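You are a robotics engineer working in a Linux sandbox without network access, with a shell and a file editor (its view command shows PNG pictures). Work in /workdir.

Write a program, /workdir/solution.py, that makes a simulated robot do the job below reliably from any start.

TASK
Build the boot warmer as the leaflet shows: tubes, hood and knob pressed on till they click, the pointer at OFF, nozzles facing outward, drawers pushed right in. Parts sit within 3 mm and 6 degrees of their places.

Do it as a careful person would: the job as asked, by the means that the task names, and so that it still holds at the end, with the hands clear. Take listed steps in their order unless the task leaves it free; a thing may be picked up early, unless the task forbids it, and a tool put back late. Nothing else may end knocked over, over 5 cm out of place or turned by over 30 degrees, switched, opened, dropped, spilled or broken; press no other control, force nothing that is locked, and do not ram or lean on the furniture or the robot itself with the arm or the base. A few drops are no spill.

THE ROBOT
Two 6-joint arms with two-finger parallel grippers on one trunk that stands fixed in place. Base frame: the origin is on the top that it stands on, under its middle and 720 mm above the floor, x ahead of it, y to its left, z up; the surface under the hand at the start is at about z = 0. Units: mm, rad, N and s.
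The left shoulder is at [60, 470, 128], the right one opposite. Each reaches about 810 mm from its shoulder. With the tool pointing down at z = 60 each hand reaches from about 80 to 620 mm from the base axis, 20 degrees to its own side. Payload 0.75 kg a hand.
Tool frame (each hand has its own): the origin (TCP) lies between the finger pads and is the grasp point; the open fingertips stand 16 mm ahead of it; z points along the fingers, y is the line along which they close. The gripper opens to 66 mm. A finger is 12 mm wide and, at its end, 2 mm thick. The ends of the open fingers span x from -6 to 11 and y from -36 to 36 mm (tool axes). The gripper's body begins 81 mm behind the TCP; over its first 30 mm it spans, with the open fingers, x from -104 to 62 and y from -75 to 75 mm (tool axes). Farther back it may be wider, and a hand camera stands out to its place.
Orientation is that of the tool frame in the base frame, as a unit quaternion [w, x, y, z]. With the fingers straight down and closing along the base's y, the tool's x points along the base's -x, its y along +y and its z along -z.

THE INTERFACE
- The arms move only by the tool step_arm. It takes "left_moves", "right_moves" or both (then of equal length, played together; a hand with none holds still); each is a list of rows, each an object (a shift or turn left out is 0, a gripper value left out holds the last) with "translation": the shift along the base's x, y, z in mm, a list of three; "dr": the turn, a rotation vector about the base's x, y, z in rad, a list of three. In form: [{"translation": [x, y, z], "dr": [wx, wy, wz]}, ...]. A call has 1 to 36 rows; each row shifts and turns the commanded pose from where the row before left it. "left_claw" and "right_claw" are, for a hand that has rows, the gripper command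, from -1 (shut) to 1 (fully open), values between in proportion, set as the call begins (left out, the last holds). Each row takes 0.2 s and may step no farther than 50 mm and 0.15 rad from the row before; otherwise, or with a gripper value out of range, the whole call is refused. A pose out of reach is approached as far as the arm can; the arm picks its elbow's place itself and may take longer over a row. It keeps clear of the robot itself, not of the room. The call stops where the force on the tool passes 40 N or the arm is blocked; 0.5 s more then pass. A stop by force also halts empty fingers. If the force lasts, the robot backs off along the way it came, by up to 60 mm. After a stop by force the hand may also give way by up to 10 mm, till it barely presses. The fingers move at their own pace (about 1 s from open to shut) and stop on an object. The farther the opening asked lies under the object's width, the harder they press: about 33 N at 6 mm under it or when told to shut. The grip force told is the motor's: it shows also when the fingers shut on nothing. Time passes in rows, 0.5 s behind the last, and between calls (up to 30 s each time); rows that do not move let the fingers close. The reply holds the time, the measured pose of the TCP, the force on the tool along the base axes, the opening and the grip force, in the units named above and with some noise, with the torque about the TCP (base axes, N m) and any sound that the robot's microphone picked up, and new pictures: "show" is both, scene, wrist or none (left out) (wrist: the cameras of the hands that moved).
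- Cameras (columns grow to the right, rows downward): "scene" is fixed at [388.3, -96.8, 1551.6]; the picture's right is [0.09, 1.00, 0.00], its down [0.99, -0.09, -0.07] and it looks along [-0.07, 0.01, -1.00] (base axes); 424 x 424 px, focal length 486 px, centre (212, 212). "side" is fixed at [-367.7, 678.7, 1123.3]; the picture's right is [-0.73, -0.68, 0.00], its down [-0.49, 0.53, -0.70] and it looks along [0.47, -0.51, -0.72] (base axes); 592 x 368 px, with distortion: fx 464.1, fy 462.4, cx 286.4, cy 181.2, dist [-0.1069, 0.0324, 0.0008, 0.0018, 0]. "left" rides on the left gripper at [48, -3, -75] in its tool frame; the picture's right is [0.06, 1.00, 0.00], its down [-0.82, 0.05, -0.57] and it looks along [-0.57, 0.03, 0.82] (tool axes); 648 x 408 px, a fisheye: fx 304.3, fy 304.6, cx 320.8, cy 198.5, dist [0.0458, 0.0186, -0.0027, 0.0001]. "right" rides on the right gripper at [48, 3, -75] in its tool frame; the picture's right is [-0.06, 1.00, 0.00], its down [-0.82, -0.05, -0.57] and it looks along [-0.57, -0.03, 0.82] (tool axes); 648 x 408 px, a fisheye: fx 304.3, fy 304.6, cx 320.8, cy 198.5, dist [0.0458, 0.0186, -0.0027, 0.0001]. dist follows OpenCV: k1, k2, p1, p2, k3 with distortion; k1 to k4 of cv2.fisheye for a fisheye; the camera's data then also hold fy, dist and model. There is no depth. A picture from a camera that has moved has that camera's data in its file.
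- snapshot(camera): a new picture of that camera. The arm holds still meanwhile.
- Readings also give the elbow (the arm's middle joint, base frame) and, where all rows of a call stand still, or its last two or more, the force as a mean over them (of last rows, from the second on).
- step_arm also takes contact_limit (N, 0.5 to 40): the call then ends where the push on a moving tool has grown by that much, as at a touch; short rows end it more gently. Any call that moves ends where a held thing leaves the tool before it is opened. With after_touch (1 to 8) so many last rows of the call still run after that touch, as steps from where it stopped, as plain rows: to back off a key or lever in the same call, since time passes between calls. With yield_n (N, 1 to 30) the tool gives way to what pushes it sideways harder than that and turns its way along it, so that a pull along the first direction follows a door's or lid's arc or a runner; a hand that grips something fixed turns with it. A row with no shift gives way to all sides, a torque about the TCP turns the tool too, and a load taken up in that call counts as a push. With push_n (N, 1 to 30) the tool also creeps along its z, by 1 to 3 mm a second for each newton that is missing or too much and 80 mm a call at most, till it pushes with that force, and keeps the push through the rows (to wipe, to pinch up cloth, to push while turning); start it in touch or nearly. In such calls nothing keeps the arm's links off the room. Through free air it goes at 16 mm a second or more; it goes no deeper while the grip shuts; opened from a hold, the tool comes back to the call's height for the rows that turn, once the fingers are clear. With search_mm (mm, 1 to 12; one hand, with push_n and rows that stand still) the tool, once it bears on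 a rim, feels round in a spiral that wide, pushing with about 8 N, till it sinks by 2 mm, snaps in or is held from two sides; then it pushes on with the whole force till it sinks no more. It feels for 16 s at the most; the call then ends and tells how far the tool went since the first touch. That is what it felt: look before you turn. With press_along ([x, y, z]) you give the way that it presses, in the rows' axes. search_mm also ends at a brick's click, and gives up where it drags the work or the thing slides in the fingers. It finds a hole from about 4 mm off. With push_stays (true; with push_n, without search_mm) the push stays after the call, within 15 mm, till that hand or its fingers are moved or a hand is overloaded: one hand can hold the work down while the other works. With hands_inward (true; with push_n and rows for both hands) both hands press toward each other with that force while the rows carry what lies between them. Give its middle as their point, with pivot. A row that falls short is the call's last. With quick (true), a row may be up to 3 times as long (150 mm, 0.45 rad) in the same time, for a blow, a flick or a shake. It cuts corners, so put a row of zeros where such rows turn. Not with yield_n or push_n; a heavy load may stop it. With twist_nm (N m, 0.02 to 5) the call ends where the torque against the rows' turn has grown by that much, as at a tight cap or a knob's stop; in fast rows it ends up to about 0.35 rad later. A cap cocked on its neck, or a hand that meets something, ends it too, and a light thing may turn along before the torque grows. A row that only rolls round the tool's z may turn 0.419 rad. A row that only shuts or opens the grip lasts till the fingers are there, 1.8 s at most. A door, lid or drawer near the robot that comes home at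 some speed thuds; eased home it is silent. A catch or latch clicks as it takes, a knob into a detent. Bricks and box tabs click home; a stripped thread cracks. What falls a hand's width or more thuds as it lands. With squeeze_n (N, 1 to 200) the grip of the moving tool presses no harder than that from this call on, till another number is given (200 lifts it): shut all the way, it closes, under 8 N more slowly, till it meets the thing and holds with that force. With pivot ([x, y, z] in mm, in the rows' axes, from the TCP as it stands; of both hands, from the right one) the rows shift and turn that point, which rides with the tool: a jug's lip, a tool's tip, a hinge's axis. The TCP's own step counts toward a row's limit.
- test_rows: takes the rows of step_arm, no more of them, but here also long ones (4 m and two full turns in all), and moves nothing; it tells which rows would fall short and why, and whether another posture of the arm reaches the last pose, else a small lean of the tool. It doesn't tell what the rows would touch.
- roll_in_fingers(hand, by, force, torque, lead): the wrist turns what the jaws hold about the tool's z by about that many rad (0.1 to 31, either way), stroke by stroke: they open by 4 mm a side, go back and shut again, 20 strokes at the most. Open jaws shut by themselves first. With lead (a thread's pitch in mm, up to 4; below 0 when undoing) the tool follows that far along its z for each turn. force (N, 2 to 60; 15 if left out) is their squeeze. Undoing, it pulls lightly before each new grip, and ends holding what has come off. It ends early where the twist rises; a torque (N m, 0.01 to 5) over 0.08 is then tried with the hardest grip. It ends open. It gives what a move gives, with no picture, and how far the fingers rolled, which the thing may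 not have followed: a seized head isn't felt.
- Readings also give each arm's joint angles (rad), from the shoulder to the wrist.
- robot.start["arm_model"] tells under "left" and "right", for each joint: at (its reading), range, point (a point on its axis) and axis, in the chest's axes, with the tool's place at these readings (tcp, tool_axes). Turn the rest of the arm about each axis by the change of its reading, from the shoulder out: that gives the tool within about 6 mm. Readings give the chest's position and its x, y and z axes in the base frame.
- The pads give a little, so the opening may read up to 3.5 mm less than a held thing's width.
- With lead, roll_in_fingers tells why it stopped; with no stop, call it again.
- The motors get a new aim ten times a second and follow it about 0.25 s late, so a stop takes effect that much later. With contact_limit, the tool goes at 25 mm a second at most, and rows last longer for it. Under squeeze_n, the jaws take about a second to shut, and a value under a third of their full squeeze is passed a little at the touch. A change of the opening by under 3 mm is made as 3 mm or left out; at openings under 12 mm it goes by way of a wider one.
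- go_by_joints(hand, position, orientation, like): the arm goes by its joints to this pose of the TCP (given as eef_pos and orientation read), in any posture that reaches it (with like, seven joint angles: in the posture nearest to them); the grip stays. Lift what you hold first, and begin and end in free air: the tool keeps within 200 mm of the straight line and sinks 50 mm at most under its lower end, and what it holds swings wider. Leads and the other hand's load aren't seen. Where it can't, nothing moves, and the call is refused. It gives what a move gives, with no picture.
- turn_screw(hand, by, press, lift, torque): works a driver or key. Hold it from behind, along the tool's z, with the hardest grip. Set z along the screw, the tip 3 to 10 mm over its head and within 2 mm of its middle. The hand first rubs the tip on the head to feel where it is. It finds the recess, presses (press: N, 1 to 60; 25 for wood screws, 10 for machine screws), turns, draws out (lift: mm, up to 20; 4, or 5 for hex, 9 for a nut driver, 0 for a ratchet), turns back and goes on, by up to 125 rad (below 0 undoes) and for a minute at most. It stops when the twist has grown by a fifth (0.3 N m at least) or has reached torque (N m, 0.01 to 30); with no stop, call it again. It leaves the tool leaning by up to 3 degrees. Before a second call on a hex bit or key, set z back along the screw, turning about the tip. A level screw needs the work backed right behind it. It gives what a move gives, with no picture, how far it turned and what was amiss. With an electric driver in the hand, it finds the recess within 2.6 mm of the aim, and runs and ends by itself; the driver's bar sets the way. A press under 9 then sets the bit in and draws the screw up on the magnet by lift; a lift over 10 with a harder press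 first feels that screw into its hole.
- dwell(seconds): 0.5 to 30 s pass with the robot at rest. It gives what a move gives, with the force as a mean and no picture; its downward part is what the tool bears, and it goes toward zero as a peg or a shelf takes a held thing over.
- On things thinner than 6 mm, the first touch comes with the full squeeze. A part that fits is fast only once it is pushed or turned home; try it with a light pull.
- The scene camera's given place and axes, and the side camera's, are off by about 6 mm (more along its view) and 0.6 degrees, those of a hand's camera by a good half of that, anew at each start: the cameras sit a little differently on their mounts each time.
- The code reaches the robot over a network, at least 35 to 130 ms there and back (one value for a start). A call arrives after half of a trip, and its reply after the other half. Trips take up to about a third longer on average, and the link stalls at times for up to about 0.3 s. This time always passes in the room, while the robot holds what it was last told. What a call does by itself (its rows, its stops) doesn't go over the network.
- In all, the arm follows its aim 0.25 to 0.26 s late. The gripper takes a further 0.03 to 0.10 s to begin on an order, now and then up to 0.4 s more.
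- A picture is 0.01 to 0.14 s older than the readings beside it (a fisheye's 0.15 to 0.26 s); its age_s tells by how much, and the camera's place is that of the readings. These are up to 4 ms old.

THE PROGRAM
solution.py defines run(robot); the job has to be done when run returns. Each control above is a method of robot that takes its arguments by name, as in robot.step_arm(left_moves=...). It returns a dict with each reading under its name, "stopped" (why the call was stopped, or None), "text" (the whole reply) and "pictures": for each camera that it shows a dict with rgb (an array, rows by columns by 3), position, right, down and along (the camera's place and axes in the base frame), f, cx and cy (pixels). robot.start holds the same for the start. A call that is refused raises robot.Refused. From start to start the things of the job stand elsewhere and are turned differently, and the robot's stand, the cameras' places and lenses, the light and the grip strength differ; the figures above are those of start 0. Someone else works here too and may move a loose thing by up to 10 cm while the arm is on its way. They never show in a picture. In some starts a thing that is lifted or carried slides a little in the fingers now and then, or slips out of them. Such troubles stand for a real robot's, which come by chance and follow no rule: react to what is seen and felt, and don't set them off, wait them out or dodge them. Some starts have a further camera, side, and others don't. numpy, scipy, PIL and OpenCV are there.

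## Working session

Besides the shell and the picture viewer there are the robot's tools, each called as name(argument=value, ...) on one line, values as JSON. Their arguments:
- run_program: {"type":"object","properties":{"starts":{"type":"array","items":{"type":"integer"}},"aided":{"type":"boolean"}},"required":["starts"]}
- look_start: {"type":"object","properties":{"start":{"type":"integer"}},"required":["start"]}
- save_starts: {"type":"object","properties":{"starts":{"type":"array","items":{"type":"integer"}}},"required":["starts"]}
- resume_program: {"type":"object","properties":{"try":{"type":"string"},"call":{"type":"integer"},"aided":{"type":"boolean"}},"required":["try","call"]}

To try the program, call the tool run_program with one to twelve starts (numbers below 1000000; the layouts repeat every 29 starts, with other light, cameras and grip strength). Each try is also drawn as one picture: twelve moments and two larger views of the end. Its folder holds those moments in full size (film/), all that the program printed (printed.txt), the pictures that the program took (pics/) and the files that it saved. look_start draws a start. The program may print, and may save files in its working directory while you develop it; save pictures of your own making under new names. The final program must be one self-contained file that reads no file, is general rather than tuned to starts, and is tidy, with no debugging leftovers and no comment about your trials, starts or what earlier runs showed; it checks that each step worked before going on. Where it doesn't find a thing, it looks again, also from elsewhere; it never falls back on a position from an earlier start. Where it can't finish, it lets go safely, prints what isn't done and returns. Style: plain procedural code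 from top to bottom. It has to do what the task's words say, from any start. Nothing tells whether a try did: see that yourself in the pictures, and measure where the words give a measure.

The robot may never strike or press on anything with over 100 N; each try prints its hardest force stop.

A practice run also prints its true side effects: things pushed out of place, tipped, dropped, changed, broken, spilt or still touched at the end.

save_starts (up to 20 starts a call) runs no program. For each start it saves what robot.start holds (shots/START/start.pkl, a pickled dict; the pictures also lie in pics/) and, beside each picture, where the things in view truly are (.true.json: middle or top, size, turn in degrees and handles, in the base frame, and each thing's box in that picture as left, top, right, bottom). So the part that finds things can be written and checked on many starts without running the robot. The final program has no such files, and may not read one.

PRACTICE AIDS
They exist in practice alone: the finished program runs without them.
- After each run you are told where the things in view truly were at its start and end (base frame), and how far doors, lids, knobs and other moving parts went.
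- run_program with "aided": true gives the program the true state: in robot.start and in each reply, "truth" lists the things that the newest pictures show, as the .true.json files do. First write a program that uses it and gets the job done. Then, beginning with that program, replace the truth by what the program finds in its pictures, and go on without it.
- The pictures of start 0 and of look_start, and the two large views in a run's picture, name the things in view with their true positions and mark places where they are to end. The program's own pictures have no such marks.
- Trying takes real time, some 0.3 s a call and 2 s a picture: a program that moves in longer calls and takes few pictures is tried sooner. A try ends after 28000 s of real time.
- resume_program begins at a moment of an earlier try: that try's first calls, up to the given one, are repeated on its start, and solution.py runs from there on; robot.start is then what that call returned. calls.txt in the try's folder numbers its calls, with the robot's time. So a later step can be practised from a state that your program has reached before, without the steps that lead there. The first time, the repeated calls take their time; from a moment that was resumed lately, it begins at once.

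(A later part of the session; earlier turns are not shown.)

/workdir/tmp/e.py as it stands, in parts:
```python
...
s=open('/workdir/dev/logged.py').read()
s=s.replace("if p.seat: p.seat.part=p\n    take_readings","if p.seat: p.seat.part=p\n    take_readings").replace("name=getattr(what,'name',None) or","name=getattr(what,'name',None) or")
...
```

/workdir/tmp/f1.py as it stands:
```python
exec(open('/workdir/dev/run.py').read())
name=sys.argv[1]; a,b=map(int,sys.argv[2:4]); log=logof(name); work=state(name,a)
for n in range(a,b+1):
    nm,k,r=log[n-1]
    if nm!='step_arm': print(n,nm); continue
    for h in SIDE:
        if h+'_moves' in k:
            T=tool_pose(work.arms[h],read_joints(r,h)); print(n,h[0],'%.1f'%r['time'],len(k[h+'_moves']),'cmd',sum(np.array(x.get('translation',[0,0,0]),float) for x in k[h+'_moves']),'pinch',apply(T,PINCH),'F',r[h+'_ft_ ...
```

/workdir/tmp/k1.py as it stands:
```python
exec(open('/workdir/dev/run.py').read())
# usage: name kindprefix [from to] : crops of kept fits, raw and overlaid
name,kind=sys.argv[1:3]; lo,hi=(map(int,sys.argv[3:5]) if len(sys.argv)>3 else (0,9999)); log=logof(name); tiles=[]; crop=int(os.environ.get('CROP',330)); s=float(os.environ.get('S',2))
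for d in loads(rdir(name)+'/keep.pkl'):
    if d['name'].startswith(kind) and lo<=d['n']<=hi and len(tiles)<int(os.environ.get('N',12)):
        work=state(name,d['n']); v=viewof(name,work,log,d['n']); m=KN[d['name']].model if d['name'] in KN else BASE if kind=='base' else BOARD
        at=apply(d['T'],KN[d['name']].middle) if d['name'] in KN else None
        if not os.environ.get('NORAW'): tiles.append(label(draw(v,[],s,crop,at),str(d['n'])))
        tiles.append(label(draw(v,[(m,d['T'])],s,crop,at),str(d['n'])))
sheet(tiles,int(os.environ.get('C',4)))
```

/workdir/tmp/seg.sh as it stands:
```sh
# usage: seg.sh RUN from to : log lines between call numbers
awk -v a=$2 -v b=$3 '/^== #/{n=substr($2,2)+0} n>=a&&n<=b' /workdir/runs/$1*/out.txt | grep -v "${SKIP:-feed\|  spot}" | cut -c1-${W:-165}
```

```bash
cd /workdir && sh tmp/seg.sh 019_start32 530 720 | grep -v "support\|seen\|   at\|shut"
```

```text
== #534 t=876 nozzle left cost 1.3 grip 277 from [ 93.8 295.4  49.9] to seat [ 43.2  95.3 219. ]
   held 0.71 302 [-0.3 -1.8 -0.4  0.2  0.1 -2. ] open 27.9 err[-0.9  0.1  1.7] yaw -1/0 tilt 1/1
   held 0.58 218 [-0.1 -0.3 -0.6  0.1 -0.  -0.2] open 27.9 err[-0.6 -0.   2.2] yaw 90/91 tilt 4/3
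   held 0.63 245 [-0.1  0.  -0.1  0.   0.   0. ] open 27.9 err[-0.5 -0.5  1.9] yaw 90/91 tilt 0/1
   mouth [0. 0.] [-0.1 -0.8 21.9] [-0.3 -0.2 -0.1]
      press 12 [0.1 0.4 2.5] [ 1.1 -1.8  8.9] [-0.6 -0.5  0. ]
      press 14 [0.1 0.3 2.4] [ 0.7  0.9 12.4] [-0.8 -0.6  0.1]
      press 16 [0.1 0.4 2.3] [-1.6  0.3 13.8] [-0.8 -0.7  0.2]
      eased [-0.2  1.2  3.7] [ 0.4 -1.1 -1.5]
   placed nozzle 0.59 [0.3 0.4 0.8 1.4 0.1 3.6] err[0.1 0.7 2.9] yaw 91/91 tilt 0/0
== #571 t=924 nozzle left cost 0.2 grip 6 from [ 43.2 111.6 244.3] to MEND [ 43.5  94.6 219. ]
   held 0.59 190 [  5.1 -11.5  -7.3   1.8  -2.9   4. ] open 28.9 err[ 1.3 -0.   0.1] yaw 99/101 tilt 4/6
      press 12 [ 2.6 -0.2  2.8] [-0.9  0.1  8.6] [-0.9 -0.4  0.6]
      press 14 [ 2.4 -0.6  2.4] [ 0.6 -1.4 12.9] [-1.  -0.6  0.7]
      press 16 [ 2.2 -0.7  2.3] [-0.8 -0.7 13.4] [-1.  -0.7  0.5]
      eased [ 2.  -0.4  2.7] [ 2.2 -2.5 -0.9]
   placed nozzle 0.58 [-1.3  0.2  3.4  0.8 -0.1  1.7] err[-0.8  0.6  1.4] yaw 93/95 tilt 1/0
== #597 t=957 nozzle right cost 5.3 grip 916 from [ 156.9 -277.1   18.3] to seat [ 42.7 -95.1 219. ]
   held 0.28 84 [-8.1 43.1 -2.  -6.7 -0.5  8.9] open 23.9 err[-2.7  0.7 -1.1] yaw -133/-135 tilt 85/99
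   held 0.30 82 [-0.5  0.8  0.1 -0.3  0.1  1. ] open 23.8 err[ 2.1  0.6 -3. ] yaw -89/-103 tilt 1/23
   held 0.30 89 [-0.2  0.1  0.4 -0.3 -0.   0.7] open 23.8 err[ 1.8  1.3 -2.8] yaw -90/-105 tilt 0/22
   mouth [0. 0.] [ 2.4 -1.3 22.5] [3.5 1.5 0.8]
      press 12 [ 3.3 -1.5 10.5] [ 0.5 -1.3  9.4] [ 1.4  0.8 -1. ]
      press 14 [ 6.3 -5.3  3.9] [-0.6 -3.2 13.1] [ 0.5  0.8 -1.6]
      press 16 [ 6.3 -5.3  3.5] [-1.2 -1.9 15. ] [ 0.7  1.  -1.7]
      eased [ 6.3 -5.3  3.5] [-2.2 -1.6  0.5]
   placed nozzle 0.57 [-18.9   6.6 -16.    1.6   3.1   8.7] err[ 0.2  0.3 -0.8] yaw -107/-107 tilt 20/21
== #634 t=1012 nozzle right cost 0.2 grip 6 from [  48.8 -115.   247.2] to MEND [ 43.5 -95.2 219. ]
   held 0.76 351 [-0.  -1.3  0.1  0.9  0.5 -1.7] open 31.4 err[0.2 0.  0.2] yaw -107/-108 tilt 20/21
      press 12 [ 1.3 -0.8  2.9] [-0.2 -1.3 10.1] [ 0.5 -0.6  0.3]
      press 14 [ 1.3 -0.9  2.8] [ 1.4  1.1 12.8] [ 0.4 -0.9  0.3]
      press 16 [ 1.3 -0.9  2.8] [-0.5  0.5 15.7] [ 0.4 -0.9  0.3]
      eased [ 1.2 -0.9  2.8] [1.1 0.7 2.9]
   placed nozzle 0.70 [-1.   5.  -1.6 -0.9 -0.1  5.8] err[ 0.3 -1.6  3.2] yaw -91/-91 tilt 5/0
== #657 t=1047 nozzle right cost 0.2 grip 6 from [  43.2 -111.1  245.2] to MEND [ 43.3 -94.6 219. ]
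   held 0.80 314 [ -0.8 -10.5  -0.9  -0.5   0.5   4.3] open 28.1 err[ 0.4 -0.6  1.2] yaw -90/-91 tilt 1/0
      press 12 [0.3 1.2 2.2] [-1.5 -1.5 10.1] [ 1.2 -0.7 -0.2]
      press 14 [0.2 1.1 2.2] [ 0.2  0.7 14.3] [ 1.2 -0.8  0. ]
      press 16 [0.3 1.1 2.1] [ 0.8  1.8 18.1] [ 1.2 -0.9  0. ]
      eased [0.2 1.  2.1] [2.4 3.1 1.9]
   placed nozzle 0.66 [-0.7  7.3 -1.4 -0.1 -0.7  6.3] err[ 0.  -1.6  2.9] yaw -91/-91 tilt 7/0
== #682 t=1076 nozzle right cost 0.2 grip 6 from [  42.4 -113.2  245. ] to MEND [ 43.3 -95.2 219. ]
   held 0.79 308 [ -0.3 -12.8   0.5  -0.7  -0.1   5.1] open 28.3 err[-0.7 -0.4  0.9] yaw -91/-90 tilt 2/1
      press 12 [-0.4 -0.2  2. ] [ 1.1  1.1 10.1] [ 0.7  0.1 -0.4]
      press 14 [-0.1 -0.6  1.8] [-2.8  0.1 11.5] [ 0.7  0.1 -0.4]
      press 16 [-0.3 -0.8  1.7] [ 2.7  3.2 18. ] [ 0.6 -0.  -0.3]
      eased [-0.3 -0.7  1.8] [-0.3  0.5 -0.6]
   placed nozzle 0.66 [-0.1  0.1  0.9  0.9  0.3  2. ] err[ 0.5 -1.   2.1] yaw -89/-89 tilt 0/0
== #706 inspect
   placed drawer 0.71 [-0.2 -1.6 -0.6  0.6 -0.3 -2.2] err[-0.9  0.2 -1.2] yaw 89/90 tilt 2/0
   placed knob 0.89 [-0.6  0.1 -0.   0.   0.1  0.7] err[-0.1  0.1  1.3] yaw 90/-87 tilt 1/0
   placed nozzle 0.68 [-0.9  0.5  3.5  0.7  0.5  0.9] err[-0.7  0.5  0.7] yaw 94/95 tilt 1/0
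   placed nozzle 0.68 [0.6 0.8 0.4 0.2 0.2 0.9] err[-0.1  0.   0.6] yaw 91/90 tilt 1/0
   placed drawer 0.73 [ 0.1  0.1 -0.2  0.5  0.4 -0.8] err[-0.1 -0.  -0.1] yaw -90/-90 tilt 0/0
   placed nozzle 0.64 [-1.1  0.9  0.7 -0.4 -0.6  1.1] err[ 0.4 -0.1  0.5] yaw -89/-89 tilt 1/0
   placed nozzle 0.63 [-0.3  0.8 -0.  -0.1 -0.1  0.6] err[ 0.4 -0.4  0.1] yaw -90/-90 tilt 1/0
END #717 t=1162 cpu=154 mem=262 []
```

```bash
cd /workdir && export OMP_NUM_THREADS=1 OPENBLAS_NUM_THREADS=1; sh tmp/seg.sh 019_start32 571 690 | grep "seen\|==\|  at"; NORAW=1 S=2 CROP=330 N=16 C=4 python3 tmp/k1.py 019_start32 nozzle 560 690
```

```text
== #571 t=924 nozzle left cost 0.2 grip 6 from [ 43.2 111.6 244.3] to MEND [ 43.5  94.6 219. ]
   seen 0.64 [-7.2 -1.5 -1.   0.1  1.5  2.2] err[0.3 2.1 5.5] yaw 90/91 tilt 8/0
   seen 0.53 [-0.2  0.1  0.9 -0.2 -1.3 -3.5] err[0.1 0.8 2. ] yaw 90/91 tilt 8/0
   at [-0.1 -0.4 -0.1 -1.3 -1.2  1.3] [ 3.5 -2.8  0.7]
== #597 t=957 nozzle right cost 5.3 grip 916 from [ 156.9 -277.1   18.3] to seat [ 42.7 -95.1 219. ]
   seen 0.68 [-0.8  1.5 -0.2 -0.6 -0.2  0.3] err[-0.7 -0.3 -0.3] yaw -137/-137 tilt 93/94
   seen 0.59 [-0.1  0.  -0.1  0.2 -0.5  0.5] err[-0.5 -0.8  0.1] yaw -138/-137 tilt 93/94
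   at [-0.2 -0.  -0.6 -0.2  0.5  0.9] [-4.2  1.4  1.9]
== #634 t=1012 nozzle right cost 0.2 grip 6 from [  48.8 -115.   247.2] to MEND [ 43.5 -95.2 219. ]
   seen 0.83 [ 0.  -0.4  0.1 -1.1  1.1 -1.6] err[-0.3  1.1 -2.3] yaw -107/-107 tilt 20/21
   seen 0.84 [ 1.1 -0.6 -0.2  0.8 -0.9  1.8] err[ 0.5  0.2 -0.6] yaw -107/-107 tilt 20/21
   at [-0.1 -0.1 -0.1 -0.1  0.2 -0.3] [ 0.4 -0.4  1.6]
== #657 t=1047 nozzle right cost 0.2 grip 6 from [  43.2 -111.1  245.2] to MEND [ 43.3 -94.6 219. ]
   seen 0.72 [ 6.  -0.4  0.   0.3 -1.8  0. ] err[ 0.4 -2.8  4.2] yaw -91/-91 tilt 11/0
   seen 0.69 [-0.  -0.1  0.3 -0.1  0.5 -1.3] err[ 0.3 -2.3  2.9] yaw -91/-91 tilt 11/0
   at [ 0.2 -0.2  0.3 -1.8  0.2  0.2] [-2.1 -2.5 -1.3]
== #682 t=1076 nozzle right cost 0.2 grip 6 from [  42.4 -113.2  245. ] to MEND [ 43.3 -95.2 219. ]
   seen 0.69 [ 7.2  0.1 -0.4  0.6 -1.2 -0.7] err[ 0.  -2.4  3.3] yaw -92/-91 tilt 14/0
   seen 0.66 [ 0.   0.3  0.  -0.1  0.  -0.5] err[-0.  -2.4  2.9] yaw -92/-91 tilt 14/0
   at [ 0.1 -0.3  0.2 -0.1 -0.1  0. ] [-1.7 -1.3 -2.2]
```

View /workdir/tmp/a.png

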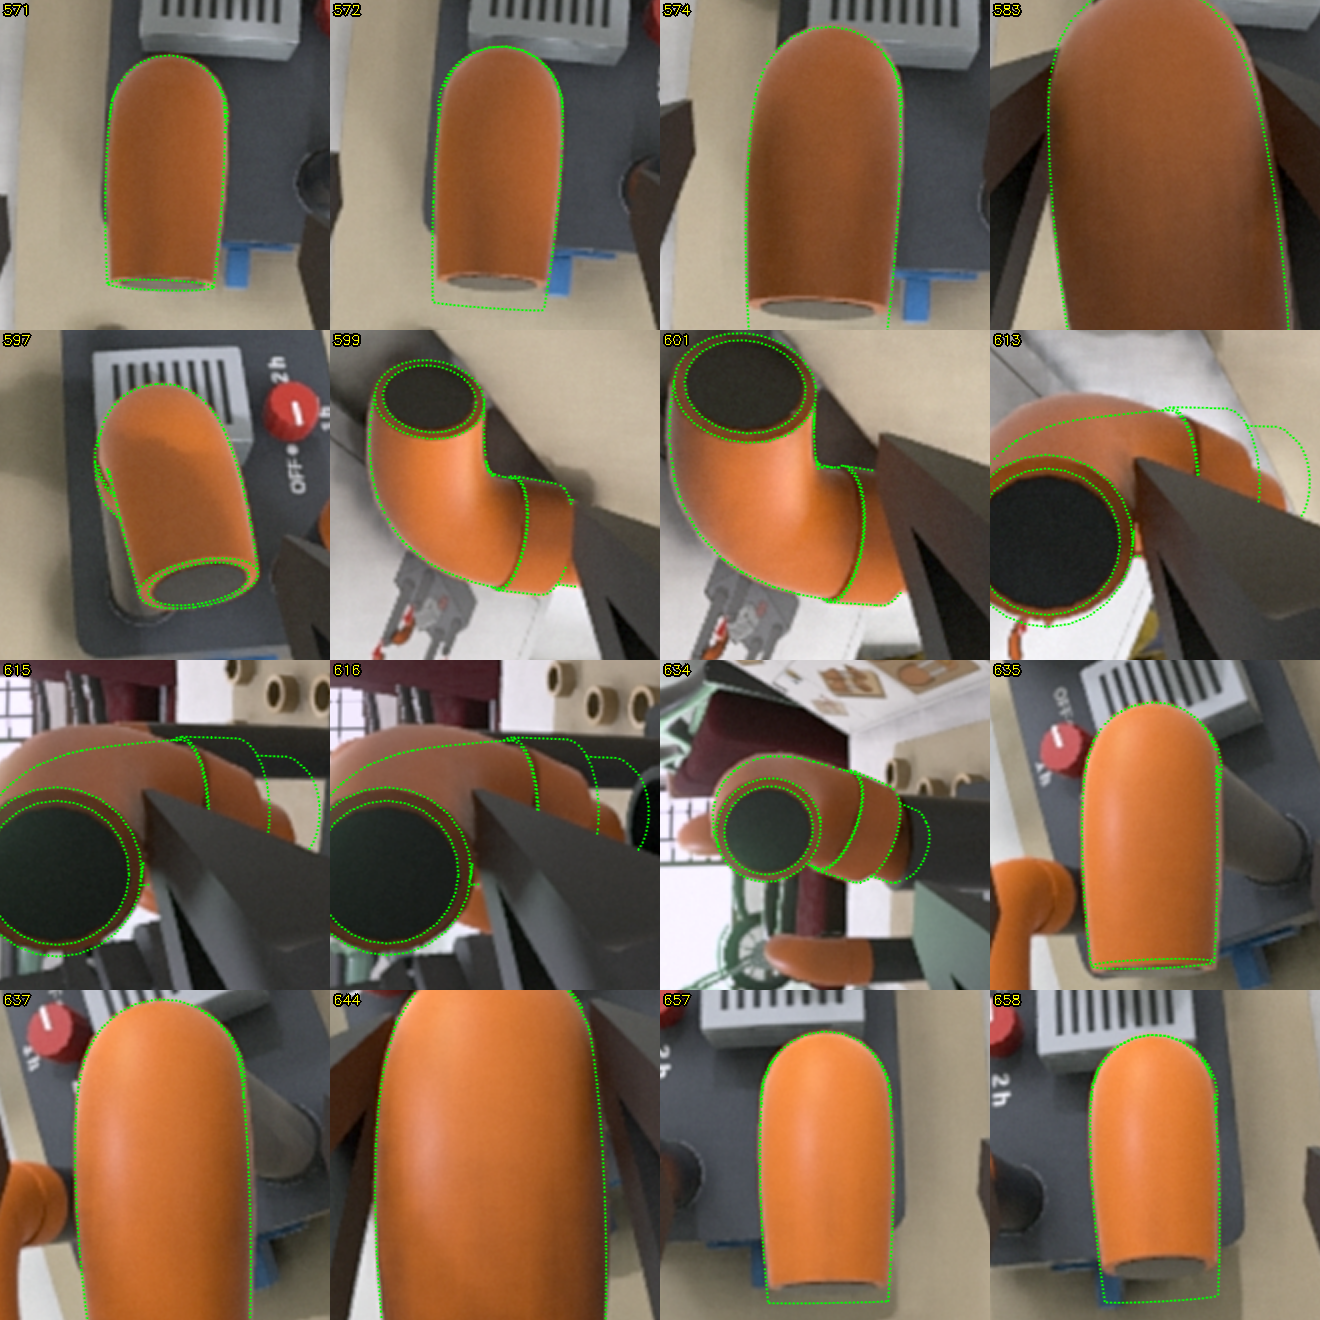

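```bash
cd /workdir && sh tmp/seg.sh 019_start31 600 790 | grep -v "support\|   at\|shut\|again" | cut -c1-125
```

```text
== #622 t=1148 nozzle right cost 2.6 grip 427 from [-198.5  151.7   22. ] to seat [ 43.2 -95.7 219. ]
   seen 0.59 [ 0.5  0.6  0.  -0.5  1.1 -1.7] err[-1.   0.8 -0.7] yaw -105/-105 tilt 115/115
   seen 0.56 [-0.5 -0.3 -0.1  0.1 -0.8  0.6] err[-0.9 -0.  -0.1] yaw -105/-105 tilt 115/115
   held 0.66 255 [ 0.8 -0.6  0.6 -0.5  1.4  1.3] open 25.5 err[-3.4 -1.5 -0.9] yaw -107/-112 tilt 114/113
   held 0.68 245 [-0.3 -0.9 -0.7 -0.6  0.1  0.3] open 25.5 err[ 2.6 -1.5 -3.1] yaw -87/-82 tilt 4/1
   held 0.71 268 [ 0.3 -3.1  1.  -0.8 -0.3 -0.4] open 25.5 err[ 0.8 -2.3 -2.9] yaw -88/-86 tilt 2/3
   mouth [0. 0.] [-0.1  0.  19.3] [-0.1 -0.1 -2.7]
      press 12 [ 1.3 -0.  11.5] [ 1.3 -0.3 12.3] [ 1.2  0.1 -0.4]
      press 14 [ 1.1 -0.2 11.4] [-0.8 -0.1 13.8] [ 1.5  0.3 -0.2]
      press 16 [ 0.9 -0.8 10.7] [-2.1 -2.4 17.6] [ 1.7  1.2 -0.3]
      eased [ 0.6 -0.7 11.2] [ 0.2  0.3 -0.9]
   held 0.74 269 [ 0.2  1.3 -0.3 -0.4  0.1  0.2] open 25.5 err[ 0.5 -1.9 -3.5] yaw -91/-89 tilt 1/5
   mouth [-1.5  0. ] [-0.1 -0.2 20. ] [-2.1 -1.4 -0.3]
      press 12 [ 2.5  0.4 11.4] [ 0.7  1.2 11.7] [ 1.7 -0.3 -0.1]
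      press 14 [ 2.2  0.2 11.3] [-1.4 -1.9 17.1] [ 1.9 -0.1 -0.4]
      press 16 [ 1.6 -0.3 10.8] [-1.  -1.2 15. ] [ 1.9  0.3 -0.2]
      eased [ 1.  -0.4 11.1] [ 1.9  0.8 -1.5]
   held 0.74 270 [-0.2  1.1 -0.6 -0.4  0.2  0.1] open 25.2 err[ 0.8 -1.3 -3.2] yaw -91/-88 tilt 1/6
   mouth [1.5 0. ] [-1.9 -0.2 19.7] [ 1.6  1.  -1.9]
      press 12 [ 0.  -0.8 10.2] [ 0.5 -1.   9.3] [ 1.2  0.4 -0.3]
      press 14 [ 0.3 -0.8 10.1] [-2.3 -1.9 14.1] [ 1.6  0.8 -0.3]
      press 16 [ 0.3 -0.9 10.1] [-2.2 -2.8 14.9] [ 1.6  0.9 -0.3]
      eased [ 0.2 -1.  10.2] [2.6 1.7 1.5]
   held 0.77 286 [-0.4  0.4 -0.6 -0.1  0.1 -0. ] open 25.2 err[ 0.1 -1.7 -3.6] yaw -90/-88 tilt 1/5
   mouth [ 0.  -1.5] [ 0.4  0.  21.1] [-2.9 -2.2 -0.3]
      press 12 [ 1.6  1.2 10.3] [-0.1 -0.4 10.6] [1.7 0.2 0.1]
      press 14 [ 1.5  0.4 10. ] [ 1.   1.2 14.4] [ 1.9  0.6 -0.2]
      press 16 [ 1.5  0.1 10. ] [-0.7  0.3 16.1] [ 2.   0.7 -0.2]
      eased [ 1.  -0.7 10.3] [ 1.3  1.5 -1.1]
   held 0.75 268 [-0.4  0.5 -0.7 -0.4  0.2  0.2] open 25.2 err[ 0.6 -2.  -4.5] yaw -90/-88 tilt 1/6
   mouth [0.  1.5] [ 0.5 -0.1 21.1] [-0.8  0.6 -0.3]
      press 12 [ 1.  -0.8  9.2] [-2.5 -1.2 13.5] [ 1.   0.1 -0.3]
      press 14 [ 0.8 -0.9  9.1] [ 0.1 -1.7 13. ] [ 1.1  0.2 -0.3]
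      press 16 [ 0.7 -1.1  9. ] [ 0.1 -1.3 15.8] [ 1.1  0.2 -0.2]
      eased [-0.4 -1.6  9.2] [ 2.   0.3 -1.8]
!! TROUBLE #711 it does not go in
   held 0.77 288 [-1.3  0.6 -0.6 -0.5 -0.7  0.5] open 24.5 err[-1.8  0.6 -3.2] yaw 179/-179 tilt 3/7
   held 0.77 289 [-0.2 -0.   0.  -0.   0.   0.1] open 24.5 err[-2.5  0.4 -3.6] yaw 180/-178 tilt 1/7
   mouth [0. 0.] [-0.4 -0.1 20.3] [1.  5.6 0. ]
      press 12 [-1.8  1.5 10. ] [ 1.  -0.2  7.7] [ 1.  -1.5  0.7]
      press 14 [-4.6  5.3  8.2] [ 0.3  1.  12.5] [ 1.5 -1.6  1.3]
      press 16 [-9.6 10.6 -3.4] [-1.4  4.2  9.4] [ 1.3 -1.1  2.2]
      eased [-9.5 10.9 -3.6] [0.6 3.3 1. ]
   left 0.64 err[ 0.  -0.1 -0.3] yaw 177/177 tilt 14/13
== #739 t=1338 nozzle right cost 0.6 grip 6 from [ 22.1 -90.2 242. ] to seat [ 43.2 -95.1 219. ]
   seen 0.70 [ 0.2 -6.4 -0.3 -1.4  0.6  1.2] err[-1.2  0.4  1.2] yaw 177/177 tilt 19/13
   seen 0.63 [-1.   0.6  0.7  0.9 -0.4 -1.3] err[-0.3 -0.  -0.1] yaw 178/177 tilt 19/13
   held 0.55 180 [ 3.  -6.8 -3.  -0.3 -1.   1.2] open 27.6 err[0.3 1.  0.2] yaw -179/-177 tilt 13/16
   held 0.80 316 [ 0.1 -1.7 -5.8  1.   0.2  0.4] open 27.3 err[-0.3  0.6  0.6] yaw -86/-85 tilt 2/3
   held 0.78 305 [-0.1 -0.  -0.3 -0.  -0.   0. ] open 27.3 err[ 0.6 -0.4  0.9] yaw -90/-89 tilt 1/1
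   mouth [0. 0.] [ 0.5  0.3 21.5] [3.7 2.9 1.7]
      felt [ -0.4  -0.9 -13.4] [ 0.3 -1.2  2. ] [ 1.   0.2 -1.1]
      press 12 [ 0.4 -0.6  2.2] [-2.3 -2.1  8.8] [ 0.6 -0.1 -0.6]
      press 14 [ 0.2 -0.9  2.1] [ 1.7  2.5 14.1] [ 0.7  0.1 -0.6]
      press 16 [ 0.1 -1.   2.1] [ 1.8  1.9 15.9] [ 0.7  0.1 -0.6]
      eased [ 0.  -1.3  1.9] [0.5 1.3 2.5]
   placed nozzle 0.63 [-0.7  0.  -0.   1.3  0.   2.3] err[ 0.4 -0.9  2.2] yaw -90/-90 tilt 1/0
== #775 inspect
   placed drawer 0.59 [ 0.1 -0.7  0.2  0.4  0.2 -0.6] err[-0.6  0.5  0.4] yaw 90/90 tilt 1/0
   placed knob 0.82 [-0.6 -1.4 -1.3  0.3 -0.   0.4] err[-0.6  0.4  1.1] yaw 89/-91 tilt 2/0
   placed nozzle 0.70 [ 0.   0.6 -0.9 -0.3  0.4  0.2] err[-0.3  0.7  0. ] yaw 89/90 tilt 1/0
   placed nozzle 0.67 [ 1.4  0.6 -3.9  0.5  0.5  0. ] err[-0.1  0.5 -0.1] yaw 86/85 tilt 2/0
   placed drawer 0.57 [ 0.2  0.1  0.1  1.   0.7 -1.2] err[ 0.1 -0.6 -0.2] yaw -90/-90 tilt 0/0
   placed nozzle 0.60 [-0.7  1.1 -0.   0.1 -0.2  0.3] err[ 0.2  0.3 -0. ] yaw -90/-90 tilt 1/0
   placed nozzle 0.76 [-1.   0.7 -2.4  0.7  0.1  0.2] err[ 0.1  0.1 -0.1] yaw -93/-92 tilt 1/0
END #787 t=1458 cpu=181 mem=276 []
```

```bash
cd /workdir && sh tmp/seg.sh 019_start33 100 215 | grep -v "support\|again" | cut -c1-135;  sh tmp/seg.sh 019_start34 400 470 | grep -v "support\|again" | cut -c1-135; sh tmp/seg.sh 019_start34 700 770 | grep "knob\|held" | cut -c1-135
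```

```text
== #141 t=361 drawer left cost 0.1 grip 2 from [ -0.3 106.3  34.4] to MEND [  0.2 103.5  17.2]
   seen 0.82 [-0.8 -5.3  0.3  1.4  3.7 -3.9] err[0.  1.  1.5] yaw 90/90 tilt 1/0
   seen 0.71 [ 0.2 -0.3  0.5 -0.  -0.2 -0.5] err[0.  0.9 1. ] yaw 90/90 tilt 1/0
   at [-0.3 -0.3  0.2 -1.   0.1 -0.3] [ 2.2 -2.2 -2.4]
   shut 12.8 13.3 [ 3.2 -2.9  0. ]
   held 0.55 129 [ 0.6 -0.7  0.1 -0.1  0.2 -0.4] open 12.8 err[-0.   1.8  1.6] yaw 90/90 tilt 1/0
      press 7 [ 0.4  5.1 -0.4] [0.1 6.8 4.1] [0.5 0.2 0.4]
      press 8 [ 0.4  5.1 -0.4] [-1.   9.6 -0.3] [0.6 0.2 0.4]
      press 8 [ 0.4  5.1 -0.4] [-0.9  7.9  0.4] [0.6 0.2 0.4]
      eased [ 0.3  5.  -0.3] [-1.2  0.8  2.3]
   placed drawer 0.50 [ 0.2  1.6  0.1  0.6 -0.2  0.3] err[0.  1.  4.1] yaw 90/90 tilt 1/0
== #162 t=393 cartridge right cost 0.6 grip 21 from [ -43.8 -473.    22. ] to seat [ 3.3  0.3 59. ]
   seen 0.96 [-1.   1.4 -0.8 -0.3  0.   0.1] err[-0.2 -1.   0.1] yaw -157/-157 tilt 2/0
   seen 0.87 [ 0.2 -0.1  0.   0.2  0.2 -0. ] err[ 0.  -0.9  0. ] yaw -157/-157 tilt 2/0
   at [ 0.2  0.  -0.1  0.8 -0.2 -0.1] [1.5 0.2 1.3]
   shut 18.9 20 [-0.6 -0.1  2.9]
   held 0.70 201 [-0.2 -1.3 -0.3 -0.  -0.2 -1.2] open 18.9 err[ 0.6 -0.1  0.3] yaw -157/-157 tilt 1/1
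   held 0.99 331 [-0.2 -0.2 -0.   0.2  0.  -0.2] open 18.9 err[0.2 0.4 0.2] yaw 90/90 tilt 3/3
   held 0.99 331 [-0.1  0.1 -0.   0.   0.  -0. ] open 18.9 err[0.9 0.2 0.3] yaw 90/90 tilt 0/0
   mouth [0. 0.] [ 0.4  0.1 30.7] [-3.  -4.4 -1.1]
      eased [0.3 3.3 1.1] [0.  0.4 0.7]
   placed cartridge 0.97 [ 0.  -1.9  0.1  2.3  0.2  1.2] err[0.5 1.  1. ] yaw 90/90 tilt 2/0
== #195 t=442 cartridge left cost 8.8 grip 175 from [-177.5  322.7   10.1] to flat [-10.  224.   19.1]
   seen 0.72 [-0.3  0.   0.2  0.7 -0.5  0.4] err[ 0.2 -0.8  0.5] yaw 58/57 tilt 91/90
   seen 0.70 [-0.   0.1 -0.1 -0.3  0.2 -0.4] err[-0.1 -0.6  0.1] yaw 57/57 tilt 90/90
!! TROUBLE #203 something is in the way
== #439 t=777 long tube left cost 0.4 grip 66 from [109.2 373.7 114.9] to seat [42.8 94.7 79. ]
   seen 0.31 [ -1.1   0.8   8.8  -1.4   4.9 -14.3] err[ 1.8 -6.4 11.6] yaw -65/151 tilt 4/0
!! TROUBLE #440 it is not where it was
== #449 t=825 long tube left cost 0.4 grip 67 from [106.  384.5  89.4] to seat [43.2 94.9 79. ]
   seen 0.71 [-0.2 -0.2  0.4 -0.5  0.   0.1] err[-0.5 -0.5  0.5] yaw 166/151 tilt 0/0
   seen 0.65 [-0.   0.1  0.6 -0.1  0.1 -0. ] err[-0.6 -0.4  0.4] yaw 167/151 tilt 0/0
   at [ 0.   0.   0.1  0.1 -0.4 -0. ] [ 3.8 -1.1 -0.7]
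   shut 30.0 31 [ 2.6 -1.1  0.9]
   held 0.50 365 [ 0.2 -0.8 -0.1  0.5 -0.4  0.3] open 30.0 err[-0.7  0.8 -0.3] yaw 167/152 tilt 1/0
   held 0.44 309 [ 0.2 -0.3 -0.  -0.3 -0.2  0. ] open 30.0 err[-0.3  0.9  0.5] yaw 90/75 tilt 2/1
   held 0.42 260 [ 0.   0.1 -0.   0.1 -0.   0. ] open 30.0 err[-0.4  0.5  0. ] yaw 90/75 tilt 1/2
   mouth [0. 0.] [-0.7  0.4 21.5] [ 0.6 -0.9  0.3]
      press 12 [-0.5 -0.7  1.2] [ 1.5 -2.3 11.8] [-0.5 -0.2  0.3]
      press 18 [-0.3 -0.6  1. ] [-3.   2.3 13.5] [-0.5 -0.3  0.2]
   #480 None ['heard: snap']
      press 24 [-0.2  0.2 -0.3] [ 3.3 -1.3 23.6] [-0.4 -0.3  0.3]
      eased [ 0.2 -0.2 -0.2] [ 0.7 -1.   0.7]
   placed knob 0.89 [ 2.5 -1.   5.9 -0.1 -0.   0.4] err[ 0.3 -1.   0. ] yaw 96/-90 tilt 2/0
== #724 t=1277 knob right cost 0.7 grip 198 from [-45.3  -0.5  88.9] to MEND [-45.8  -0.3  79.5]
   held 0.59 161 [-0.   2.5  0.5 -0.3  1.7  0.9] open 29.0 err[-0.1 -0.1  0.2] yaw 90/-90 tilt 3/0
   placed knob 0.71 [-0.3 -2.3  0.   0.  -0.2 -0.5] err[ 0.4 -0.3  0.2] yaw 90/-89 tilt 2/0
```

```bash
cd /workdir && export OMP_NUM_THREADS=1 OPENBLAS_NUM_THREADS=1; sh tmp/seg.sh 019_start33 40 100 | grep -v "again" | tail -16| cut -c1-135; echo; sh tmp/seg.sh 019_start33 141 141 | grep support; python3 tmp/f1.py 019_start33 198 205 | cut -c1-130; sh tmp/seg.sh 019_start34 380 400 | cut -c1-135;  python3 tmp/f1.py 019_start34 400 420 "long"| cut -c1-200
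```

```text
   support 0.51 1893 [-0.3 -0.1  0.1  0.3 -0.2  0.8]
   placed drawer 0.59 [-0.5  0.1  0.5  0.9  0.4  0.1] err[-0.1 -1.5  1.7] yaw -90/-90 tilt 0/0
== #93 t=291 drawer left cost 0.2 grip 1 from [-184.6  218.7   17.8] to seat [  0.6 107.9  17.2]
   seen 0.68 [-0.9 -1.  -0.3 -0.3 -0.5  0.9] err[-0.8 -0.8  0.6] yaw 154/154 tilt 7/6
   seen 0.62 [ 0.5  0.6  0.2  0.3  0.1 -0.2] err[-0.6 -0.7  0.4] yaw 154/154 tilt 6/6
   at [-0.   0.1 -0.3 -0.5 -0.1 -0.1] [ 0.3  0.8 -3. ]
   shut 12.8 13.3 [0.1 0.5 0.8]
   held 0.70 677 [-0.2  0.1 -0.9 -0.9 -0.   1.7] open 12.8 err[ 0.2 -0.9  0.6] yaw 155/155 tilt 6/6
   held 0.73 743 [ 0.2 -2.6  0.3  0.1  0.  -1.5] open 12.8 err[0.4 0.7 0.2] yaw 89/90 tilt 4/2
   support 0.00 0 [0. 0. 0. 0. 0. 0.]
   held 0.69 715 [-0.1  0.1  0.   0.  -0.  -0.1] open 12.8 err[0.1 0.2 0.2] yaw 90/90 tilt 1/2
   support 0.00 0 [0. 0. 0. 0. 0. 0.]
   mouth [0. 0.] [ 0.  75.6 -1.5] [-0.2  0.   0.8]
      eased [0.2 1.5 0. ] [ 0.3 -0.4  4.1]
   support 0.70 1269 [-3.6 -0.2  0.1 -0.5 -3.6  0.5]
   placed drawer 0.59 [ 5.1  0.2 -0.3  2.5  1.6  4.6] err[-1.5 -0.7  5.6] yaw 90/90 tilt 6/0

   support 0.57 399 [-0.   0.  -0.   0.4  1.6 -0.2]
   support 0.39 1746 [ 0.6 -0.2 -0.3  0.3  3.7  2.9]
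198 l 453.9 2 cmd [ -6.1   3.1 -20.5] pinch [-148.9  304.8   52.4] F [1.1, -1.2, 1.0] open 59.8 0.0 []
199 l 455.2 3 cmd [ -7.1   3.4 -12.9] pinch [-155.7  307.3   39.2] F [0.4, -1.2, 1.8] open 59.8 0.0 []
200 l 456.3 2 cmd [ -7.8   5.7 -16. ] pinch [-163.8  313.5   24.4] F [1.1, -1.1, 1.2] open 59.8 0.1 []
201 l 457.2 1 cmd [ 5.8 -4.   4. ] pinch [-163.6  313.1   24. ] F [-0.7, 1.9, -1.7] open 59.8 0.1 []
202 l 458.0 1 cmd [ 1.6 -0.2  0.7] pinch [-162.   312.8   24.7] F [-0.2, 0.8, -1.2] open 59.8 0.1 []
203 l 458.9 1 cmd [ -9.7   6.8 -14. ] pinch [-161.6  312.3   20.2] F [7.0, -3.5, 33.1] open 60.1 0.7 []
204 l 459.7 1 cmd [ 2.5 -1.6  2.3] pinch [-161.5  312.3   20.2] F [3.6, -2.5, 29.8] open 59.8 0.2 []
205 l 460.7 1 cmd [ 3.5 -5.8  6.3] pinch [-161.6  312.1   20.6] F [0.9, 1.5, 5.9] open 60.3 1.5 []
== #392 t=665 long tube left cost 0.4 grip 66 from [105.4 385.   89.5] to seat [43.2 94.6 79. ]
   seen 0.85 [-0.4 -0.1 -0.   0.  -0.1  1.4] err[ 0.4 -0.1  1.9] yaw -121/-90 tilt 0/0
   seen 0.69 [ 0.3 -1.5  0.1  2.1  0.3 -0.6] err[2.4 0.2 1.2] yaw -121/-90 tilt 2/0
   at [0.  0.1 0.3 0.9 0.5 0.6] [-0.4  0.   1.8]
   shut 31.0 31 [-0.5  0.5  2.2]
   held 0.39 96 [  1.5  -0.5  -1.3   6.9  -0.8 -15.7] open 31.0 err[ 0.5  4.5 16.6] yaw -119/-90 tilt 0/1
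   held 0.22 212 [ -0.1  -0.7   0.    7.7   1.5 -16.8] open 31.0 err[ 2.  -7.8 35.2] yaw 90/120 tilt 4/3
   support 0.99 579 [ 0.1 -0.2 -0.  -0.6 -0.   0.6]
   held 0.10 467 [  0.7  -4.3  -1.6   2.3   2.1 -14. ] open 30.8 err[-0.3 -2.4 30.3] yaw 92/118 tilt 3/4
   support 0.89 900 [ 0.1 -0.2  0.  -0.3 -0.2  0.4]
!! TROUBLE #409 something is in the way
   held 0.92 742 [ -2.   -2.2  -0.1   3.3   3.6 -10.2] open 30.8 err[-4.5 -0.6 26.6] yaw 29/58 tilt 2/3
   support 0.66 534 [-0.2  0.1  0.3 -1.8  1.  -1.4]
   held 0.58 352 [0.6 0.7 0.2 0.8 1.  0.1] open 31.0 err[-5.3  1.8 25.8] yaw 30/59 tilt 2/0
   support 0.68 1146 [-0.5  0.1  0.1 -0.3  0.3 -2.5]
   held 0.37 125 [-1.1  1.3 -0.3  1.  -1.5 -4.7] open 31.0 err[-1.5 -2.3 31.3] yaw 75/103 tilt 1/1
   support 0.83 297 [-0.1 -0.  -0.2  0.4  0.  -0.6]
   held 0.35 95 [-1.1  1.2 -0.3 -0.2 -0.4 -0.2] open 31.2 err[-3.  -1.5 25. ] yaw 76/105 tilt 2/2
   support 0.80 864 [-0.4  0.  -0.1  0.4  0.1 -0.8]
   held 0.44 208 [  1.4   1.1  -0.4   3.5  -1.2 -10.7] open 31.0 err[ 0.5 -4.4 36.1] yaw 121/148 tilt 2/1
   support 0.63 126 [-0.  -0.  -0.   0.5  0.2 -0.9]
   held 0.00 594 [-1.5 -7.9  1.8 -0.3 -2.3 -6.7] open 30.8 err[ 0.8 -3.  30.9] yaw 118/150 tilt 6/6
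   support 0.26 129 [ 0.   0.   0.  -0.   0.1 -1.5]
   support 0.69 5586 [ 0.   0.   0.1  0.1 -0.1  0.6]
   support 0.57 4431 [ 0.  -0.1 -0.2 -1.   0.3 -0.1]
   again nozzle 0.72 1524 [ 0.5 -0.3 -0.1]
400 l 677.2 1 cmd [ -0.6   5.6 -22.5] pinch [108.  385.8 103.9] F [-0.4, 0.0, 1.8] open 53.0 0.0 []
401 l 679.8 7 cmd [0. 0. 0.] pinch [107.9 385.9 102.7] F [-0.5, 0.5, 2.2] open 31.0 27.2 []
402 l 680.6 1 cmd [ 1.9 -1.7 16.3] pinch [107.7 386.5 106.4] F [1.0, -0.3, -3.1] open 31.0 26.6 []
403 l 681.5 2 cmd [ 0.2 -0.5  8.3] pinch [107.6 386.6 115.5] F [0.2, -0.5, -2.7] open 31.0 27.2 []
404 l 682.5 2 cmd [-0.2 -1.2  7.8] pinch [108.1 385.6 122.8] F [0.6, -1.1, -2.3] open 31.0 26.9 []
405 l 683.9 4 cmd [-0.  -0.3 25.3] pinch [109.2 385.4 149.2] F [0.4, 0.0, -2.8] open 31.0 27.5 [(' tube', [453.0, 358.0, 136.0], -90.0, 1), (' tube', [501.0, -469.0, 17.0], -7.0, 91)]
406 l 693.5 34 cmd [ -57.4 -274.2   20.2] pinch [ 47.4 104.4 174.1] F [-3.3, 3.2, -1.9] open 31.0 26.6 []
407 l 694.6 3 cmd [-4.4 -7.9 -0.2] pinch [ 43.4  95.1 174.8] F [-2.5, 1.9, -1.6] open 31.0 26.8 [(' tube', [388.0, 73.0, 161.0], 120.0, 3), (' tube', [501.0, -469.0, 17.0], -7.0, 91)]
408 l 698.9 4 cmd [ -2.8   1.  -12. ] pinch [ 40.9  91.3 170. ] F [1.6, -2.9, 11.0] open 30.8 27.0 [(' tube', [386.0, 69.0, 157.0], 118.0, 4), (' tube', [501.0, -469.0, 17.0], -7.0, 91)]
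409 l 702.6 1 cmd [ -0.1   4.6 -10.8] pinch [ 39.5  91.7 170. ] F [2.7, -4.4, 15.1] open 30.8 26.9 []
410 l 703.4 1 cmd [-0.3 -2.1  4.5] pinch [ 39.6  91.8 170. ] F [-0.9, -1.3, 10.4] open 30.8 27.2 []
411 l 704.2 1 cmd [-2.6 -6.2 14.5] pinch [ 39.4  91.7 170.1] F [-2.2, 2.0, -0.2] open 30.8 27.6 []
412 l 708.2 16 cmd [ 69.8 289.6 -43.1] pinch [103.6 385.6 122.6] F [5.4, -0.9, -0.7] open 30.8 27.4 [(' tube', [451.0, 362.0, 110.0], 58.0, 3), (' tube', [501.0, -469.0, 17.0], -7.0, 91)]
413 l 712.4 4 cmd [  3.3  -0.7 -32.3] pinch [109.4 384.6 116.8] F [-1.7, 2.0, 26.5] open 31.0 27.5 [(' tube', [456.0, 360.0, 105.0], 59.0, 0), (' tube', [501.0, -469.0, 17.0], -7.0, 91)]
414 l 715.2 1 cmd [1.1 0.1 5.9] pinch [109.4 384.5 116.9] F [-1.5, 1.4, 20.6] open 31.0 27.0 []
415 l 716.0 1 cmd [ 2.8 -0.9 16.7] pinch [109.6 383.9 117.2] F [-1.1, 0.0, -1.2] open 31.0 26.7 []
416 l 718.5 9 cmd [-6.   4.2 -1.7] pinch [109.3 381.4 117.4] F [4.5, -1.2, 3.9] open 31.0 27.0 [(' tube', [455.0, 358.0, 105.0], 103.0, 1), (' tube', [501.0, -469.0, 17.0], -7.0, 91)]
417 l 722.0 4 cmd [ -2.8   4.5 -25.6] pinch [110.1 382.7 115.9] F [-4.7, 1.4, 30.7] open 31.2 26.9 [(' tube', [456.0, 359.0, 105.0], 105.0, 2), (' tube', [501.0, -469.0, 17.0], -7.0, 91)]
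418 l 725.5 1 cmd [ 0.8 -1.6  6. ] pinch [110.2 382.8 115.7] F [-2.2, 0.7, 20.4] open 31.0 27.1 []
419 l 726.2 1 cmd [ 4.8 -3.8 17.9] pinch [110.4 383.2 116. ] F [-0.6, -0.1, 2.4] open 31.0 26.9 []
420 l 728.8 9 cmd [-9.   3.5 -1.3] pinch [107.5 387.7 115.9] F [4.0, -0.3, 2.2] open 31.0 26.7 [(' tube', [451.0, 365.0, 105.0], 148.0, 1), (' tube', [501.0, -469.0, 17.0], -7.0, 91)]
```

```bash
cd /workdir && export OMP_NUM_THREADS=1 OPENBLAS_NUM_THREADS=1; NORAW=1 S=1.5 CROP=330 N=4 C=4 python3 tmp/k1.py 019_start31 nozzle 622 645; cp tmp/a.png tmp/b.png; NORAW=1 S=1 CROP=330 N=4 C=4 python3 tmp/k1.py 019_start33 base 100 161; cp tmp/a.png tmp/c.png;  NORAW=1 S=1 CROP=330 N=4 C=4 python3 tmp/k1.py 019_start34 long 400 441; python3 -c "
import cv2,numpy as np
cv2.imwrite('tmp/a.png',np.vstack([cv2.imread('tmp/%s.png'%k) for k in 'bca']))"
```

```text
(no output)
```

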